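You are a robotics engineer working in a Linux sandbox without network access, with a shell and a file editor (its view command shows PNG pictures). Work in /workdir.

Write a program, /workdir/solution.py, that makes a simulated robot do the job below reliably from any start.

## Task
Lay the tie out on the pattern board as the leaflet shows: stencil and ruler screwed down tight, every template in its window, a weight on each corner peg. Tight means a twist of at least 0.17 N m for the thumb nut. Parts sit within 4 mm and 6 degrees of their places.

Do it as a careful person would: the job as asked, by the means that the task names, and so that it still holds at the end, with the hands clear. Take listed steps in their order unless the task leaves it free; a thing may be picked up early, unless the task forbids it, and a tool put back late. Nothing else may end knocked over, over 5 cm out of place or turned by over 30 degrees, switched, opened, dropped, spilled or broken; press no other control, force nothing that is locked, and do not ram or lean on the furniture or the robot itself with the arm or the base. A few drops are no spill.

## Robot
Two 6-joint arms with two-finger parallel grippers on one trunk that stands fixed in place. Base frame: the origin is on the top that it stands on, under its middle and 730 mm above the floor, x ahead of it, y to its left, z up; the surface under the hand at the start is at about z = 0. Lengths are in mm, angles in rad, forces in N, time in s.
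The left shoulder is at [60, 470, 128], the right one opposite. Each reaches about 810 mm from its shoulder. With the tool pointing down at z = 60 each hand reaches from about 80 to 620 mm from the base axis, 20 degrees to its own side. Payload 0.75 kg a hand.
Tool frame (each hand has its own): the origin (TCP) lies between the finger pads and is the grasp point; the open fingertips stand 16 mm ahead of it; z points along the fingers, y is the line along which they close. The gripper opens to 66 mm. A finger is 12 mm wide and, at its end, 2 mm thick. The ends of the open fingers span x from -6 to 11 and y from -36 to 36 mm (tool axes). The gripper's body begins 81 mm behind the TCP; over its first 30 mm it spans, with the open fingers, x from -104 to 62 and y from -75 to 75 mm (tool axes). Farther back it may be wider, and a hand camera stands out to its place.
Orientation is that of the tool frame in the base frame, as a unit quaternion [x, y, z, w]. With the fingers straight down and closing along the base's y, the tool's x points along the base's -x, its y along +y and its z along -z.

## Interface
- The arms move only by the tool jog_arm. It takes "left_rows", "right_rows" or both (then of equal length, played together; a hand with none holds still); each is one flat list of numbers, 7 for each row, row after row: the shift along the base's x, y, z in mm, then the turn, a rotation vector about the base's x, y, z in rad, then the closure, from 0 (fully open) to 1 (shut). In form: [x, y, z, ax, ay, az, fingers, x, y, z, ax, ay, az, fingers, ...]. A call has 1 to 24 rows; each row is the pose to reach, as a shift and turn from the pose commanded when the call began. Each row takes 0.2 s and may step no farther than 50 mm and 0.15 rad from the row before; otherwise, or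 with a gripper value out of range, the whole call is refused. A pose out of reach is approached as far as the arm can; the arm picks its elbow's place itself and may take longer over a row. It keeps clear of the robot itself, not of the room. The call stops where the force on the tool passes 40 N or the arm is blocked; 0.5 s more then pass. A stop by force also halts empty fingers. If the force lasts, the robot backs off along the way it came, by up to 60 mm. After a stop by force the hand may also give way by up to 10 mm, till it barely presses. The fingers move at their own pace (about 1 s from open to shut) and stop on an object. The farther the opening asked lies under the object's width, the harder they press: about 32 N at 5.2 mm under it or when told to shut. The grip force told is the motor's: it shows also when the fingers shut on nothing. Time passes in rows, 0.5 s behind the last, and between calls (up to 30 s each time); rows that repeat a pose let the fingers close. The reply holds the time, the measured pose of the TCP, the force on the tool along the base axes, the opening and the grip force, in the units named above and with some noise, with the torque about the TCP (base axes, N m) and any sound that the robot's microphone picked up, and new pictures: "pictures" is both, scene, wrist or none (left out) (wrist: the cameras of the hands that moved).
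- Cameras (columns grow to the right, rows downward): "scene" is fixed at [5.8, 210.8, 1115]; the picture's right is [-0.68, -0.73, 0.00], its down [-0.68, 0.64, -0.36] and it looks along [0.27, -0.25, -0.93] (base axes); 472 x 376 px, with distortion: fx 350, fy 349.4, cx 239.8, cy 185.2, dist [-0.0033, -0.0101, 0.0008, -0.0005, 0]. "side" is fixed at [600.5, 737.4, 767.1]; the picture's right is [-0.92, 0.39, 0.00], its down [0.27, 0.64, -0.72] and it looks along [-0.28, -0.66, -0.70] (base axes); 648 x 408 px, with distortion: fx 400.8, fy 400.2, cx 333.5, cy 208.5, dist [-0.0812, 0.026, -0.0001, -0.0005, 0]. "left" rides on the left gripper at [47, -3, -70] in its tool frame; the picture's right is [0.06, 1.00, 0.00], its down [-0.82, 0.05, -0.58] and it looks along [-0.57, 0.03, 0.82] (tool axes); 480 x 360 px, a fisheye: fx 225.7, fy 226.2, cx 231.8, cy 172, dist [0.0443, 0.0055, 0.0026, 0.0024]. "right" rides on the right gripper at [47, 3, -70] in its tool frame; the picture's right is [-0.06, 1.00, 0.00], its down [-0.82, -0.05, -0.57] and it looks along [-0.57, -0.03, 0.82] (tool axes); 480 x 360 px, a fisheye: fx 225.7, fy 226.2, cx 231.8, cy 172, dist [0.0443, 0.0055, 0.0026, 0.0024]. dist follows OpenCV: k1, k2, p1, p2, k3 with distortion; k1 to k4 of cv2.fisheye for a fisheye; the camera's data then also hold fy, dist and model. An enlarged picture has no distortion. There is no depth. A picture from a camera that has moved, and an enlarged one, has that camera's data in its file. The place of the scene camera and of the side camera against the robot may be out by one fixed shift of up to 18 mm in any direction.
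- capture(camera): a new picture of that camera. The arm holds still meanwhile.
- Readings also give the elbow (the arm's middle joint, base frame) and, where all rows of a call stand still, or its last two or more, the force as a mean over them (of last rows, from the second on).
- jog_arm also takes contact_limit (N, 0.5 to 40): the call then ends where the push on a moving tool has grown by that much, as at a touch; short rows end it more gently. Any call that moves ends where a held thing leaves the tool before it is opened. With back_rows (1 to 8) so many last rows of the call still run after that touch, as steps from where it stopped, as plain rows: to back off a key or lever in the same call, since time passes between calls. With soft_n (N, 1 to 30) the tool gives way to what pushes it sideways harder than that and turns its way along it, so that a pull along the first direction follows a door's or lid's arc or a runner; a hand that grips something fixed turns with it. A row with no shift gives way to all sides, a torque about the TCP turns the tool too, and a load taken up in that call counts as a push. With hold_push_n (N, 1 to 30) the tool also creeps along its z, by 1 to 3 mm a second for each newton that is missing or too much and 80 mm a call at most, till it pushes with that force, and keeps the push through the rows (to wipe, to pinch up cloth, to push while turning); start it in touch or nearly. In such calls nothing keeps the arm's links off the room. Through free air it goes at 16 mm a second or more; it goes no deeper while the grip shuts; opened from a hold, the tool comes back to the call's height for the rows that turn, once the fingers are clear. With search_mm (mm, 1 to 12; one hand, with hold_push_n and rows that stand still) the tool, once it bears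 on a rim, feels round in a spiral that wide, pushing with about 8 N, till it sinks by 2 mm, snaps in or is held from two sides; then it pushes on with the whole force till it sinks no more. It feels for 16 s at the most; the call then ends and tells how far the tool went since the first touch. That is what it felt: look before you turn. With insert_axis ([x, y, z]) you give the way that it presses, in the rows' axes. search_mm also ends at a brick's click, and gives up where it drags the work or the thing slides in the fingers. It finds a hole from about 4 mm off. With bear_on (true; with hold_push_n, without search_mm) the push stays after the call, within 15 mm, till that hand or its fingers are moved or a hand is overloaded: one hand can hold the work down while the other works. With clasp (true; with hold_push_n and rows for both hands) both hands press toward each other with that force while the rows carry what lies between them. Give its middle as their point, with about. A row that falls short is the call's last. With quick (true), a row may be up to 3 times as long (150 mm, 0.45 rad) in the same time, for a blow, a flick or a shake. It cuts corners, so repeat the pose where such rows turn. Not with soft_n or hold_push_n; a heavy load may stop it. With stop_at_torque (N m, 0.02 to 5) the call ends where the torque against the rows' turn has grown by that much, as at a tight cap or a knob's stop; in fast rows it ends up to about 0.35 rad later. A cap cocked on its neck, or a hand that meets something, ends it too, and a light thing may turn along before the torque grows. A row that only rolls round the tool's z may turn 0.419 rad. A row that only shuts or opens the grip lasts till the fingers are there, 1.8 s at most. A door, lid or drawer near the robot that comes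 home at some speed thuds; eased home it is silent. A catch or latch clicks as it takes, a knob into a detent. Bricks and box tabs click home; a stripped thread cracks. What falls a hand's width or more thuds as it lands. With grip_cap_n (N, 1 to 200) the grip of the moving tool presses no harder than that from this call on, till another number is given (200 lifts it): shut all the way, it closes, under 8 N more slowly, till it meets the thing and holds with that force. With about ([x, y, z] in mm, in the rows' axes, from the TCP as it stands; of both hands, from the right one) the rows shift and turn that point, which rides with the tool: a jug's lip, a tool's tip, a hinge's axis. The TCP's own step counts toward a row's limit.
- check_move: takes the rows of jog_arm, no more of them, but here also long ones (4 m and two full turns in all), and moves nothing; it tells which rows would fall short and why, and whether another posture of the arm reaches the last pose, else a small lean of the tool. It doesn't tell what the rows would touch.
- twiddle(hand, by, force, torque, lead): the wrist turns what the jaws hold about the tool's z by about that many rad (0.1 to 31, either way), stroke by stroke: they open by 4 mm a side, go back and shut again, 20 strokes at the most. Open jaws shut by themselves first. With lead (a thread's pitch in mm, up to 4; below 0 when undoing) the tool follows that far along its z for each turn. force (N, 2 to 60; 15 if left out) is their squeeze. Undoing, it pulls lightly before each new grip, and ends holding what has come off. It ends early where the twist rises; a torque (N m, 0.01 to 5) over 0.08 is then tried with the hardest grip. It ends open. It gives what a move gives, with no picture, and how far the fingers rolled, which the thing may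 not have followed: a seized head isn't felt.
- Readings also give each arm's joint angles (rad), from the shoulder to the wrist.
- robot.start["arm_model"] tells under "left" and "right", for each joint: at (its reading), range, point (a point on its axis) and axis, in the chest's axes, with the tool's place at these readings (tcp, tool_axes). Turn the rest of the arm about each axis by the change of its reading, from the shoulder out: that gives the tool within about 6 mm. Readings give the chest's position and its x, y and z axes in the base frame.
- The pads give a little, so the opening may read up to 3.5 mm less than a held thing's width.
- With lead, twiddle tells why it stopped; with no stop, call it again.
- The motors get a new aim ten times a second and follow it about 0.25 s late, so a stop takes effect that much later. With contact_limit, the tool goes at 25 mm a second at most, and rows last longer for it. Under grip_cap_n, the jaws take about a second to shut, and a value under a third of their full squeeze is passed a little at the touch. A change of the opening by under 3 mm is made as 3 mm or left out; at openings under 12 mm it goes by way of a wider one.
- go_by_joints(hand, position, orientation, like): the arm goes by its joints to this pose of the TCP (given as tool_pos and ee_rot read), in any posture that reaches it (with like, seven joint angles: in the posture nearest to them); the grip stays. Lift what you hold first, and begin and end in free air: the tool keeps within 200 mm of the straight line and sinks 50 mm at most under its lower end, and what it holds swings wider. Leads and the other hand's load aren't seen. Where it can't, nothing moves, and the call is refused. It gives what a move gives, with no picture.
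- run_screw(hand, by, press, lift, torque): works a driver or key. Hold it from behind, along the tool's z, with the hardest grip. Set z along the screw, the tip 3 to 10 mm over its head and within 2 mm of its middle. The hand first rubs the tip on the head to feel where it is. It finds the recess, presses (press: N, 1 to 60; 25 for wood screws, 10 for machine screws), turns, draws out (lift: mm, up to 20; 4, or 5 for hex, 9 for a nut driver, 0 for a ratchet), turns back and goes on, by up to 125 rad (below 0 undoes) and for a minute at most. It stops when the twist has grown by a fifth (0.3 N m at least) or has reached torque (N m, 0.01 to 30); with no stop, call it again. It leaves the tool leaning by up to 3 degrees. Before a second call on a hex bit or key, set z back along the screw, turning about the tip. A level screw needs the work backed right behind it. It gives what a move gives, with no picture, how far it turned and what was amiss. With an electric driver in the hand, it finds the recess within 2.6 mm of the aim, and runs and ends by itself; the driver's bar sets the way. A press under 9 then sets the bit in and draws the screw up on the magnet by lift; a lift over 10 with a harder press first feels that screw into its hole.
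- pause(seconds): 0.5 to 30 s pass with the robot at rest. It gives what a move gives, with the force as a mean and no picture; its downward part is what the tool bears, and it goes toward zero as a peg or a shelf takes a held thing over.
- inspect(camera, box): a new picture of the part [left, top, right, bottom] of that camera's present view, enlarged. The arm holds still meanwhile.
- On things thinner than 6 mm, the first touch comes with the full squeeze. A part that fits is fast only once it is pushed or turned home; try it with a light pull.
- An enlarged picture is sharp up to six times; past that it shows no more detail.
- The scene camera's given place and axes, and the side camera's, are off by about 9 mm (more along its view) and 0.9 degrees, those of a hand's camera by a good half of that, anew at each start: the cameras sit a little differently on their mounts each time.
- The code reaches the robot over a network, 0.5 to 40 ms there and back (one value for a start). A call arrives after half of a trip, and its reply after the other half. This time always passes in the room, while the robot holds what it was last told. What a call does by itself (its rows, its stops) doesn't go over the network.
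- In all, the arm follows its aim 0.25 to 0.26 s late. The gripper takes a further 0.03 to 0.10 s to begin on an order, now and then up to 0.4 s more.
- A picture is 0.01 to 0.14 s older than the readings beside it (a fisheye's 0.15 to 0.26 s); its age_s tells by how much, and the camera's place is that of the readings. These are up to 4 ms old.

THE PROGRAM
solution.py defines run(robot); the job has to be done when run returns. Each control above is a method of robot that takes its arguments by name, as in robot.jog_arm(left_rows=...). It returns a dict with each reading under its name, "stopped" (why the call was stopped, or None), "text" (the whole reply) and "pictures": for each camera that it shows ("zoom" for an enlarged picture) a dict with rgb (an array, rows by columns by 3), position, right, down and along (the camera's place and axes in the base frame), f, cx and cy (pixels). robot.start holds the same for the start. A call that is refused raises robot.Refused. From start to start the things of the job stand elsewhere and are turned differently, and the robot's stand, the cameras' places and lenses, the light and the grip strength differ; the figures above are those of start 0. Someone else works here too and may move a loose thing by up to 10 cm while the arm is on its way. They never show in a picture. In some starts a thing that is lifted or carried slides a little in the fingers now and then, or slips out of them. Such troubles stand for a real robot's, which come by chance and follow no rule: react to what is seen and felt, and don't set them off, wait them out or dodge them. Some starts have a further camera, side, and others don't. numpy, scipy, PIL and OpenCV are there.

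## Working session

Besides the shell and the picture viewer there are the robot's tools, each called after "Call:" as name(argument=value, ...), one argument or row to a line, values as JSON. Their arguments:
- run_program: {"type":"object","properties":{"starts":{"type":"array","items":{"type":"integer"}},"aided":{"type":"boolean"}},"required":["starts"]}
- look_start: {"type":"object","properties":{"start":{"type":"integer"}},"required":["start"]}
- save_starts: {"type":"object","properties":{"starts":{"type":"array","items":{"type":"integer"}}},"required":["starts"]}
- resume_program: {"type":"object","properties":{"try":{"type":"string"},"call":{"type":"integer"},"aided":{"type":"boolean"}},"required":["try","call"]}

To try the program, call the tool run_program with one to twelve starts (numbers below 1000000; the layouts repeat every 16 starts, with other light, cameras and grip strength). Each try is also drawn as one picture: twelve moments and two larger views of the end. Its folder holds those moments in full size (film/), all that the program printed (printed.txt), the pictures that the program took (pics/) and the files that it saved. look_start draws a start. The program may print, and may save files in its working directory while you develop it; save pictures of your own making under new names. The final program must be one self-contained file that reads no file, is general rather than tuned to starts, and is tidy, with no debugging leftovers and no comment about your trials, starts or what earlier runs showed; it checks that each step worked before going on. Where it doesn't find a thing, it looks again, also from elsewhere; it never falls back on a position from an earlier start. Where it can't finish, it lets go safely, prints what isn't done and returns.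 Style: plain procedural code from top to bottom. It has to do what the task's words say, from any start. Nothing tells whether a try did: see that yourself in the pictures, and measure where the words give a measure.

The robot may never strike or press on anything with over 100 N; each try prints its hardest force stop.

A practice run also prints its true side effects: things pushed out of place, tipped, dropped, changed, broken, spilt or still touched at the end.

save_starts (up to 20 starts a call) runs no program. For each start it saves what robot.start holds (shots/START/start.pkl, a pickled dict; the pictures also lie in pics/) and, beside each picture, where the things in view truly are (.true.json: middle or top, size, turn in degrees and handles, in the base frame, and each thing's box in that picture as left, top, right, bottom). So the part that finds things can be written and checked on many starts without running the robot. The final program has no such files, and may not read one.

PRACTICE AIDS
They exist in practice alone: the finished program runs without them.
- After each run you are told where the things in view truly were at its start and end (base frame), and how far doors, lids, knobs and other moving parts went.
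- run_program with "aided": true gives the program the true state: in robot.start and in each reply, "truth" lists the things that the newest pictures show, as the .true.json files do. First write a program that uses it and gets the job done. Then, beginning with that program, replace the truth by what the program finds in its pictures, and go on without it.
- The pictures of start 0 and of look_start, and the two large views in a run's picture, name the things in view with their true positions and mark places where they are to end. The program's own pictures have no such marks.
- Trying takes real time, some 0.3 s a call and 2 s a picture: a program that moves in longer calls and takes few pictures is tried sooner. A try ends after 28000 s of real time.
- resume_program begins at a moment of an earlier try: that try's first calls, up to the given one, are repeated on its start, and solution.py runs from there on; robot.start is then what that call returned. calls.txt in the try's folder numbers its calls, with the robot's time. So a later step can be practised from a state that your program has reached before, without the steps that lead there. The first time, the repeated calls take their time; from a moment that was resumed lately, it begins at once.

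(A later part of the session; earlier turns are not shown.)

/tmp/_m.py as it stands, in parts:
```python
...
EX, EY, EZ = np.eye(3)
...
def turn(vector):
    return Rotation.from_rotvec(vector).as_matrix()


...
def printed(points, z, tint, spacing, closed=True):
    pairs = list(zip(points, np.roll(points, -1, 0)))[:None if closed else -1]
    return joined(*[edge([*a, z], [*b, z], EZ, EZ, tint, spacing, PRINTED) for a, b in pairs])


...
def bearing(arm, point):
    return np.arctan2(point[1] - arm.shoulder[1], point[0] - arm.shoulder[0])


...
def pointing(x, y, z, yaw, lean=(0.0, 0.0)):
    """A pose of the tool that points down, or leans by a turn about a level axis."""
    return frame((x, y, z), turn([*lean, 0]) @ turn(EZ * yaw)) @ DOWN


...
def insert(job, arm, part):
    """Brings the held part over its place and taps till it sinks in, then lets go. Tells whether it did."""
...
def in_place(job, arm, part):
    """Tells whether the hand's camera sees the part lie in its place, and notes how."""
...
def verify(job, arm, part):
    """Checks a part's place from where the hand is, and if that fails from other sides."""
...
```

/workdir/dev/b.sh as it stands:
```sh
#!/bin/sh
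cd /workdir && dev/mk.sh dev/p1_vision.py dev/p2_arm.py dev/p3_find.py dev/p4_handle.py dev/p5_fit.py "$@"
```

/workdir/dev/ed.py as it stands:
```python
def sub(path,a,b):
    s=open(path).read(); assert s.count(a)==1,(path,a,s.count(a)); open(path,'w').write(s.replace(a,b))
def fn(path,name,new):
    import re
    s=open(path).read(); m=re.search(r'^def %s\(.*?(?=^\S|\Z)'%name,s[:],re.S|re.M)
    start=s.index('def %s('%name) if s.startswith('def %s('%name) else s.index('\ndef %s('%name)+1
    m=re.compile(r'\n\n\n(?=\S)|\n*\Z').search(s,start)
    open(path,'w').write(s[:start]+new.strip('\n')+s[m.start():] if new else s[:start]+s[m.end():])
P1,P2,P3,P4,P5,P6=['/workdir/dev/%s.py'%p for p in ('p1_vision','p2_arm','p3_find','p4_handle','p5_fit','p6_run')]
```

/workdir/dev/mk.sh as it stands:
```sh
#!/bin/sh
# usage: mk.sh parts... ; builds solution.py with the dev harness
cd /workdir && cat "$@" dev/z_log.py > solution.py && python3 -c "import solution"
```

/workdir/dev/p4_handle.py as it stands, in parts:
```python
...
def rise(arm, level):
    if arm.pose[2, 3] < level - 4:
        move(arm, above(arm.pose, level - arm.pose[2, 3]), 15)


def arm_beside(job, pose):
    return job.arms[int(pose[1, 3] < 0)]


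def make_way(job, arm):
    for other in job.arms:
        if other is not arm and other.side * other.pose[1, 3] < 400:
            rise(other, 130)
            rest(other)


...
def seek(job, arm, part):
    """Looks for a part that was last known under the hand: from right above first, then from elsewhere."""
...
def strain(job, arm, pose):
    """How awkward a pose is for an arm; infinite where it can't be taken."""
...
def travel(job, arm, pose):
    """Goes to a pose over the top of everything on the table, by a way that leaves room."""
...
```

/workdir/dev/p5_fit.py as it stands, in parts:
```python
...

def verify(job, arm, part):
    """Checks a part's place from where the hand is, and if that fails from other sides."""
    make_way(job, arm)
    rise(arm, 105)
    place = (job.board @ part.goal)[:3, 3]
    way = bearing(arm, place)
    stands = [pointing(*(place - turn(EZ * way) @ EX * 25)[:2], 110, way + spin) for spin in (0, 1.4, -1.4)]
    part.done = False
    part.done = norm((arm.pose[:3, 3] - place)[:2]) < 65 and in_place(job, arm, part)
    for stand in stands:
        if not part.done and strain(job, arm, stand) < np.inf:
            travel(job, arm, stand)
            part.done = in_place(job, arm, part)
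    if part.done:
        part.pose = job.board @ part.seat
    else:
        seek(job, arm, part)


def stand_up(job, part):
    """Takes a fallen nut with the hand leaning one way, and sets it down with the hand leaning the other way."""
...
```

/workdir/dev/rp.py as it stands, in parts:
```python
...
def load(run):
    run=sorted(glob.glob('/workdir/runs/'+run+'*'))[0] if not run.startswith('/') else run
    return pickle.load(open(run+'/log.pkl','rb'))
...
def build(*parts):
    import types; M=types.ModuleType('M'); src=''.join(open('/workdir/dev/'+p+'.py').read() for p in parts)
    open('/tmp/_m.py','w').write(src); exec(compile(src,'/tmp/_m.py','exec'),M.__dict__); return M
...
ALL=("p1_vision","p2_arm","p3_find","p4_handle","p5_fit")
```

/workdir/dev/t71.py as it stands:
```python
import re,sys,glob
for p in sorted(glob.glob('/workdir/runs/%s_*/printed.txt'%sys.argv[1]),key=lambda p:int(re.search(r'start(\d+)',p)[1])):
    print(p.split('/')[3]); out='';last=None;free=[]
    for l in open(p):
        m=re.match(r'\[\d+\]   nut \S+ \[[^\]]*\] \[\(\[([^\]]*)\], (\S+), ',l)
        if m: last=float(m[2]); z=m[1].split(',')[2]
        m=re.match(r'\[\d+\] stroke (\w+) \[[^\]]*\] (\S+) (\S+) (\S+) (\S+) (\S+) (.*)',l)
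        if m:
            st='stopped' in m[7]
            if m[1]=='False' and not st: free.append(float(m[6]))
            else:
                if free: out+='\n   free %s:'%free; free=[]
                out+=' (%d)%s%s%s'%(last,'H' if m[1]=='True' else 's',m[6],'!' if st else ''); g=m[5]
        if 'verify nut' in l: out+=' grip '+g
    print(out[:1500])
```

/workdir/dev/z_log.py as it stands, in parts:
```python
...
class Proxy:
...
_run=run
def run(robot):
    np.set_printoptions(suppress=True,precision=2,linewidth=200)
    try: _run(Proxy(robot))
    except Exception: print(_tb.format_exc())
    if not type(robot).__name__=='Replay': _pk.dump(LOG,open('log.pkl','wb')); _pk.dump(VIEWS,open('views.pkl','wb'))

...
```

```bash
cd /workdir; python3 - <<'E'
import re,glob,collections
D=collections.defaultdict(list)
for p in glob.glob('runs/025_*/printed.txt'):
    last=None
    for l in open(p):
        m=re.match(r'\[\d+\] down -2 \[([^\]]*)\]',l)
        if m: last=float(m[1].split()[2])
        m=re.match(r'\[\d+\] verify (\w+) .*TRUE z (\d+) tilt (\d+)',l)
        if m and last is not None: D[m[1],m[2]].append(last); last=None
for k in sorted(D): print(k,sorted(D[k]))
E
for s in "2 purple" "3 orange" "6 weight" "8 teal" "9 nut" "10 blue"; do set -- $s; echo == $s; grep -A7 "INSTALL $2" runs/025_start$1/printed.txt | grep -v "press\|sighted\|^--" | cut -c1-170 | head -42; done
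```

```text
('ruler', '32') [1.05, 1.2, 1.31, 1.52, 2.1, 2.39, 2.42, 2.78, 3.16, 3.18, 3.26, 4.39]
('ruler', '44') [2.98, 5.91]
('ruler', '46') [5.78]
('stencil', '37') [0.19, 0.3, 0.45, 0.52, 0.73, 0.79, 0.9, 0.97, 1.18, 1.37, 1.92, 3.02]
('weight', '28') [-0.68, 0.02, 0.1, 0.12, 0.13, 0.18, 0.2, 0.49, 0.5, 0.59, 0.59, 0.76, 0.78, 0.79, 0.79, 0.82, 0.83, 0.86, 0.87, 0.97, 1.1, 1.15, 1.29, 1.3, 1.36, 1.37, 1.38, 1.4, 1.52, 1.54, 1.6, 1.61, 1.63, 1.71, 1.77, 1.85, 1.87, 1.96, 1.97, 2.17, 2.5, 2.54, 2.57, 2.58, 3.11, 3.14, 3.49, 3.67]
== 2 purple
[649] INSTALL purple right 0.33 False 14 0.0
[652] locate purple 0.95 183 0.42 [ 310.2  -257.75    9.43] [ 0.12  0.58 -0.4 ] 0.22
[654] at grip [0.88 0.79 0.05 0.15]
[655] closed 0.0 [1.18 0.58 0.05 0.22]
[657] INSTALL purple right 0.33 False 10 0.0
[661] locate purple 0.68 72 0.24 [ 323.61 -292.04    9.78] [ 13.41 -34.29   0.35] 0.25
[661] INSTALL purple right 0.76 False 14 0.0
[664] locate purple 0.98 120 0.37 [ 341.03 -305.54    9.46] [ 17.42 -13.5   -0.32] 0.5
[664] INSTALL purple right 0.33 False 10 0.0
[667] locate purple 0.99 144 0.41 [ 340.85 -305.15    9.68] [-0.18  0.39  0.22] 0.49
[669] at grip [0.65 0.17 0.27 0.06]
[670] closed 8.8 [0.55 0.37 0.27 0.06]
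[676] hold 0.95 113 0.45 [-0.07 -0.    0.95] [-1.24 -0.75  0.38]
[677] tap 0 1 [0.31 0.58 9.39] [ 0.51 -0.08 -0.26]
== 3 orange
[647] INSTALL orange right 0.01 False 14 0.0
[652] locate orange 1.0 149 0.44 [ 498.83 -417.23    9.2 ] [ 1.27 -0.2  -0.45] 0.41
[657] at grip [1.18 0.23 0.13 0.53]
[658] closed 0.0 [0.54 0.46 0.1  0.99]
[660] INSTALL orange right 0.18 False 10 0.0
[664] locate orange 0.24 20 0.04 [ 468.74 -445.66   10.75] [-30.08 -28.43   1.55] 34.81
[668] spot orange [ 453.36 -361.05   14.  ] 1.0 176 0.52 0.27 [ 453.98 -360.76    9.54]
[668] INSTALL orange right 0.01 False 14 0.0
[671] locate orange 1.0 150 0.46 [ 453.69 -359.58    9.44] [-0.3   1.18 -0.1 ] 0.42
[674] at grip [0.94 0.38 0.11 0.41]
[675] closed 12.9 [1.43 0.22 0.23 0.25]
[681] hold 0.87 157 0.45 [-0.    0.43  0.44] [ 0.06 -0.99 -0.03]
[687] tap 0 6 [ 0.47  0.79 10.98] [ 0.77 -0.39 -0.04]
== 6 weight
[1041] INSTALL weight left 0.02 False 50 0.0
[1047] locate weight 0.77 93 0.57 [229.55 177.57  17.25] [-0.15 -0.59  0.07] 0.5
[1049] at grip [1.06 0.47 0.14 0.49]
[1050] closed 49.0 [0.89 0.82 0.21 0.09]
[1056] hold 0.73 96 0.45 [0.43 0.18 0.18] [-0.24 -0.18 -0.08]
[1057] tap 0 1 [-1.04 -0.68 15.42] [ 0.03 -0.11 -0.22]
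[1068] INSTALL weight right 0.02 False 50 0.0
[1073] locate weight 0.8 98 0.54 [ 233.33 -191.25   17.01] [-1.72  1.49 -0.88] 0.1
[1076] at grip [0.93 0.54 0.23 0.19]
[1077] closed 49.0 [0.72 0.73 0.31 0.24]
[1083] hold 0.75 97 0.5 [-0.43  0.4   0.55] [ 0.59 -0.27 -0.01]
[1084] tap 0 1 [ 0.03  0.03 15.67] [-0.19 -0.01 -0.01]
[1095] INSTALL weight right 0.51 True 50 0.0
[1098] locate weight 0.74 90 0.53 [ 235.4  -281.69   17.65] [ 0.51  2.29 -0.57] 0.19
[1101] at grip [0.61 0.27 0.01 0.1 ]
[1102] closed 48.6 [0.51 0.47 0.15 0.09]
[1107] hold 0.65 82 0.47 [ 0.2   0.38 -0.22] [-0.22  0.94 -0.  ]
[1109] set down [-0.06 -0.12  0.9 ]
[1112] INSTALL weight left 0.26 False 50 0.0
[1121] locate weight 0.81 101 0.51 [141.37  -0.34  -1.44] [ 1.61  0.77 -2.3 ] 0.51
[1124] at grip [0.51 0.02 0.07 0.73]
[1125] closed 0.0 [0.17 0.15 0.07 0.59]
[1127] INSTALL weight left 0.36 False 50 0.0
[1134] locate weight 0.01 1 0.0 [160.28  19.95  22.45] [18.91 20.3  23.89] 29.33
[1138] spot weight [109.68 -58.66  14.  ] 0.66 84 0.43 0.95 [103.13 -67.08  -1.23]
[1138] INSTALL weight left 0.43 False 50 0.0
[1144] locate weight 0.78 98 0.54 [102.64 -66.7   -1.63] [-0.49  0.37 -0.4 ] 0.75
[1147] at grip [1.01 0.41 0.08 0.37]
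[1148] closed 48.3 [3.63 0.65 0.45 0.87]
[1154] hold 0.8 102 0.48 [0.29 0.2  0.3 ] [-0.01 -0.72  0.  ]
[1156] tap 0 2 [ 0.41  0.57 15.48] [-0.52  0.27  0.26]
[1166] INSTALL weight right 0.0 False 50 0.0
[1171] locate weight 0.74 93 0.54 [ 237.34 -373.5    18.84] [1.65 0.99 1.79] 0.56
[1173] at grip [0.42 0.05 0.09 0.2 ]
[1174] closed 48.3 [0.41 0.27 0.02 0.12]
[1180] hold 0.84 107 0.52 [-0.2   0.4   0.54] [-0.7  -0.04 -0.23]
[1181] tap 0 1 [ 1.44  0.63 16.55] [-0.32  0.25 -0.08]
== 8 teal
[675] INSTALL teal right 0.51 True 10 0.0
[678] locate teal 1.0 140 0.38 [ 394.41 -254.5    10.4 ] [-0.19 -0.12  0.73] 0.64
[680] at grip [0.51 0.49 0.16 0.2 ]
[681] closed 8.8 [0.4  0.61 0.13 0.23]
[686] hold 1.0 60 0.39 [-0.2   0.42  1.8 ] [-0.05 -0.56  0.05]
[688] set down [ 0.64  1.83 -0.4 ]
[691] INSTALL teal left 1.1 False 14 11.46
[700] locate teal 0.0 1 0.0 [119.47   7.59  21.33] [-21.01   7.54  21.43] 30.47
[704] spot teal [118.43 -64.21  14.  ] 0.98 185 0.41 0.75 [118.93 -70.89   0.48]
[704] INSTALL teal right 0.69 True 10 11.46
[710] locate teal 1.0 106 0.33 [117.91 -69.44  -0.57] [-1.01  1.45 -1.05] 0.11
[713] at grip [0.11 0.48 0.11 0.62]
[714] closed 8.8 [0.11 0.38 0.11 0.62]
[719] hold 0.89 81 0.45 [ 0.06  0.39 -0.12] [ 0.47 -2.44  0.13]
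[721] set down [0.11 0.52 0.78]
[724] INSTALL teal left 1.1 False 14 11.46
[733] locate teal 0.98 145 0.4 [140.49  -2.     0.68] [ 0.67 -1.46 -0.25] 0.71
[735] at grip [0.95 0.58 0.05 0.1 ]
[736] closed 12.8 [0.79 1.86 0.15 0.24]
[742] hold 1.0 82 0.49 [-0.52 -0.22  1.97] [-0.59  3.08  0.14]
[747] tap 0 5 [ 0.21  0.01 10.44] [ 0.32 -0.54 -0.03]
== 9 nut
[362] INSTALL nut left 0.49 False 24.7 11.46
[368] locate nut 1.0 80 0.46 [148.02 330.14   0.04] [-0.66  0.59 -0.66] 0.08
[370] at grip [1.29 0.35 0.22 0.32]
[371] closed 23.9 [1.12 0.02 0.25 0.14]
[377] hold 0.94 73 0.49 [0.36 0.21 0.07] [-0.26 -0.04 -0.06]
[383] tap 0 6 [ 0.03 -0.17 13.92] [-0.16  0.05  0.01]
[466] INSTALL nut left 1.0 True 24.7 11.46
[471] locate nut 1.0 80 0.55 [188.14 414.82   9.28] [-1.39  0.7  -0.48] 0.04
[471] INSTALL nut left 1.09 True 24.7 11.46
[476] locate nut 0.99 79 0.54 [188.16 414.73   9.35] [ 0.02 -0.09  0.07] 0.06
[478] at grip [0.63 0.08 0.19 0.17]
[479] closed 23.6 [0.82 0.92 0.02 0.06]
[484] hold 0.89 68 0.47 [-0.36  0.29  0.95] [-0.4  -2.12 -0.08]
[487] set down [-0.42 -0.18  0.23]
[490] INSTALL nut right 0.21 False 24.7 0.0
[499] locate nut 0.91 73 0.38 [139.21   0.19   0.59] [-0.46  0.36  0.25] 0.26
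[501] at grip [1.09 0.19 0.22 0.15]
[502] closed 23.6 [1.01 0.41 0.23 0.14]
[508] hold 0.89 67 0.46 [0.13 0.38 0.35] [-0.15 -0.25  0.04]
[509] tap 0 1 [ 0.74  0.19 14.34] [-0.2   0.14  0.02]
== 10 blue
[401] INSTALL blue right 2.13 False 14 21.77
[406] locate blue 0.95 124 0.39 [ 474.02 -261.48    8.89] [-0.27  0.52 -0.73] 0.36
[409] at grip [1.39 0.3  0.21 0.22]
[410] closed 12.8 [1.04 0.4  0.14 0.24]
[416] hold 0.92 76 0.49 [-0.62  0.21  2.85] [-0.16  1.27  0.25]
[421] tap 0 5 [1.2  0.15 9.34] [ 0.06 -0.91 -0.06]
[437] INSTALL blue left 0.51 False 14 11.46
[441] locate blue 0.98 99 0.35 [423.67  31.16  24.69] [ 1.22 -0.33  0.33] 0.09
[446] at grip [0.99 0.6  0.12 0.47]
[447] closed 12.8 [1.59 1.5  0.06 0.5 ]
[450] hold 1.0 73 0.59 [-1.47  0.14  2.14] [ 0.18  2.76 -0.14]
[452] tap 0 2 [ 0.17 -0.53 10.87] [-0.1  -0.67  0.1 ]
```

```bash
cd /workdir; awk '/^\[4(2[1-9]|3[0-9]|4[01])\]/' runs/025_start10/printed.txt | cut -c1-170; echo; echo "verify lines that failed or were near the limit:"; python3 - <<'E'
import re,glob,numpy as np
rows=[]
for p in sorted(glob.glob('/workdir/runs/025_*/printed.txt')):
    for l in open(p):
        m=re.match(r'\[(\d+)\] verify (\w+) (\w+) (\S+) (\S+) (\d+) (\S+) \[([^\]]*)\] \[([^\]]*)\] (.*)',l)
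        if m:
            off=np.array(m[8].split(),float); rot=np.array(m[9].split(),float)
            ok=float(m[5])>=0.52 and np.linalg.norm(off)<=3.2 and np.hypot(*rot[:2])<=2.86
            rows.append((m[2],ok,np.linalg.norm(off),float(m[5])))
            if not ok and m[2]!='ruler': print(p.split('/')[3],l.strip()[:150])
for k in sorted({r[0] for r in rows}):
    r=[x for x in rows if x[0]==k]; print(k,len(r),'fail',sum(not x[1] for x in r),'off p50 %.1f max-ok %.1f'%(np.median([x[2] for x in r]),max(x[2] for x in r if x[1])),'share min-ok %.2f'%min(x[3] for x in r if x[1]))
E
```

```text
[421] tap 0 5 [1.2  0.15 9.34] [ 0.06 -0.91 -0.06]
[422]     press [ 0.21 -0.25  5.55] [-2.4, -2.5, 0.9]
[423]     press [0.73 0.39 3.86] [-1.3, -0.8, 0.4]
[424]     press [1.42 0.98 2.56] [0.6, 0.7, 1.3]
[425]     press [0.75 0.07 0.57] [-1.7, -2.4, 3.3]
[426]     press [0.93 0.58 0.62] [0.2, -0.1, 3.9]
[427] shoved [ 0.99 -0.17  0.35]
[433] sighted 0.79 390 [ 0.48 -0.64 -0.56] [ 0.14  0.22 -0.36]
[433] verify blue False 0.2 0.69 73 0.28 [-0.02  3.79 -2.97] [-6.76 -1.57 -1.25] TRUE z 37 tilt 0
[437] spot blue [422.56  27.14  38.8 ] 0.77 88 0.3 0.22 [422.45  31.49  24.36]
[437] INSTALL blue left 0.51 False 14 11.46
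[441] locate blue 0.98 99 0.35 [423.67  31.16  24.69] [ 1.22 -0.33  0.33] 0.09

verify lines that failed or were near the limit:
025_start10 [433] verify blue False 0.2 0.69 73 0.28 [-0.02  3.79 -2.97] [-6.76 -1.57 -1.25] TRUE z 37 tilt 0
025_start3 [1035] verify weight False 0.29 0.8 89 0.52 [ 0.65 -1.41  2.16] [-5.98 -0.78 -5.5 ] TRUE z 28 tilt 0
025_start7 [922] verify pink False 0.23 0.92 113 0.33 [ 0.47 -0.04  1.96] [-2.48  2.69  0.03] TRUE z 37 tilt 0
025_start8 [953] verify weight False 0.39 0.9 94 0.53 [0.11 1.51 3.73] [-4.56 -0.84  0.82] TRUE z 28 tilt 0
blue 49 fail 1 off p50 1.4 max-ok 2.9 share min-ok 0.65
nut 24 fail 0 off p50 0.9 max-ok 1.6 share min-ok 0.80
orange 36 fail 0 off p50 1.1 max-ok 2.3 share min-ok 0.72
pink 25 fail 1 off p50 1.4 max-ok 1.9 share min-ok 0.58
purple 35 fail 0 off p50 0.8 max-ok 1.4 share min-ok 0.69
red 48 fail 0 off p50 1.1 max-ok 2.8 share min-ok 0.59
ruler 24 fail 12 off p50 3.7 max-ok 1.9 share min-ok 0.93
stencil 12 fail 0 off p50 0.9 max-ok 2.2 share min-ok 0.75
teal 24 fail 0 off p50 1.1 max-ok 2.2 share min-ok 0.68
weight 98 fail 2 off p50 1.3 max-ok 2.7 share min-ok 0.62
yellow 24 fail 0 off p50 1.3 max-ok 1.9 share min-ok 0.74
```

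```bash
cd /workdir/dev; python3 - <<'E'
from ed import *
fn(P5,'verify','''def verify(job, arm, part):
    """Checks a part's place from where the hand is, and if that fails with the nearer arm from other sides."""
    make_way(job, arm)
    rise(arm, 105)
    goal = job.board @ part.goal
    part.done = False
    part.done = norm((arm.pose - goal)[:2, 3]) < 65 and in_place(job, arm, part)
    arm = arm if part.done else arm_beside(job, goal)
    way = bearing(arm, goal[:3, 3])
    for spin in (0, 1.4, -1.4):
        stand = pointing(*(goal[:3, 3] - turn(EZ * way) @ EX * 25)[:2], 110, way + spin)
        if not part.done and strain(job, arm, stand) < np.inf:
            make_way(job, arm)
            travel(job, arm, stand)
            part.done = in_place(job, arm, part)
    if part.done:
        part.pose = job.board @ part.seat
    else:
        seek(job, arm, part)
''')
sub('/workdir/dev/z_log.py',"""    try: _run(Proxy(robot))
    except Exception: print(_tb.format_exc())
""","""    import sys; out=sys.stdout; sys.stdout=open('dbg.txt','w',buffering=1)
    try: _run(Proxy(robot))
    except Exception: print(_tb.format_exc())
    sys.stdout.close(); sys.stdout=out; print(open('dbg.txt').read().split('\\n')[-2])
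""")
E
sed -i 's/printed.txt/dbg.txt/' st.py t71.py; cat st.py; cd ..; grep -n "grips\|def best_grip" dev/p4_handle.py | head -3; python3 - <<'E'
import sys; sys.path.insert(0,'/workdir/dev')
from rp import *
M=build(*ALL)
import pickle
from types import SimpleNamespace
n,job=pickle.load(open('/workdir/runs/025_start10/cp_p4.pkl','rb'))
for part in job.parts:
    goal=job.board@part.goal; arm=M.arm_beside(job,goal); way=M.bearing(arm,goal[:3,3])
    print(part.kind,arm.hand,np.round(goal[:2,3]),[round(M.strain(job,arm,M.pointing(*(goal[:3,3]-M.turn(M.EZ*way)@M.EX*25)[:2],110,way+s)),2) for s in (0,1.4,-1.4)])
E
```

```text
import sys,glob,re
for d in sorted(glob.glob('/workdir/runs/%s*'%sys.argv[1]),key=lambda s:int(s.split('start')[-1])):
    t=open(d+'/dbg.txt').read(); out=[]; cur=None
    for l in t.split('\n'):
        m=re.match(r'\[(\d+)\] (INSTALL|STAND UP|DROPPED|tap|locate|verify|stroke) (\S+)',l)
        if not m: continue
        if m[2]=='INSTALL': cur=[m[3][:3]+('>' if 'True' in l else ''),0]; out.append(cur)
        elif m[2]=='tap': cur[1]+=1
        elif m[2] in('STAND UP','DROPPED'): out.append([m[2][:5],0])
    print(d.split('/')[-1],' '.join(a+(str(b) if b else '') for a,b in out),'| strokes',t.count('] stroke'),'|',t.strip().split('\n')[-1][:60])
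148:# ---------------------------------------------------------------- choosing grips
183:def grips(kind, tilt=0.0):
222:def best_grip(job, arms, part, pose, goal):
stencil right [400. -10.] [np.float64(0.51), np.float64(0.63), np.float64(0.63)]
ruler right [337.  -9.] [np.float64(0.0), np.float64(0.12), np.float64(0.12)]
nut left [338.  86.] [np.float64(0.0), np.float64(0.12), np.float64(0.12)]
nut right [ 336. -104.] [np.float64(0.0), np.float64(0.12), np.float64(0.12)]
blue left [424.  32.] [np.float64(0.4), np.float64(0.52), np.float64(0.52)]
red left [423.  73.] [np.float64(0.0), np.float64(0.12), np.float64(0.12)]
orange right [417. -81.] [np.float64(0.0), np.float64(0.12), np.float64(0.12)]
purple right [423. -46.] [np.float64(0.08), np.float64(0.19), np.float64(0.19)]
yellow right [423.  -7.] [np.float64(1.52), np.float64(1.64), np.float64(1.64)]
teal left [459.  70.] [np.float64(0.24), np.float64(0.35), np.float64(0.35)]
pink left [386.  71.] [np.float64(0.0), np.float64(0.12), np.float64(0.12)]
weight left [476. 147.] [np.float64(0.0), np.float64(0.12), np.float64(0.12)]
weight right [ 473. -169.] [np.float64(0.0), np.float64(0.12), np.float64(0.12)]
weight left [326. 149.] [np.float64(0.0), np.float64(0.12), np.float64(0.12)]
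weight right [ 323. -167.] [np.float64(0.0), np.float64(0.12), np.float64(0.12)]
```

```bash
cd /workdir; dev/b.sh dev/p6_run.py
```

```text
(no output)
```

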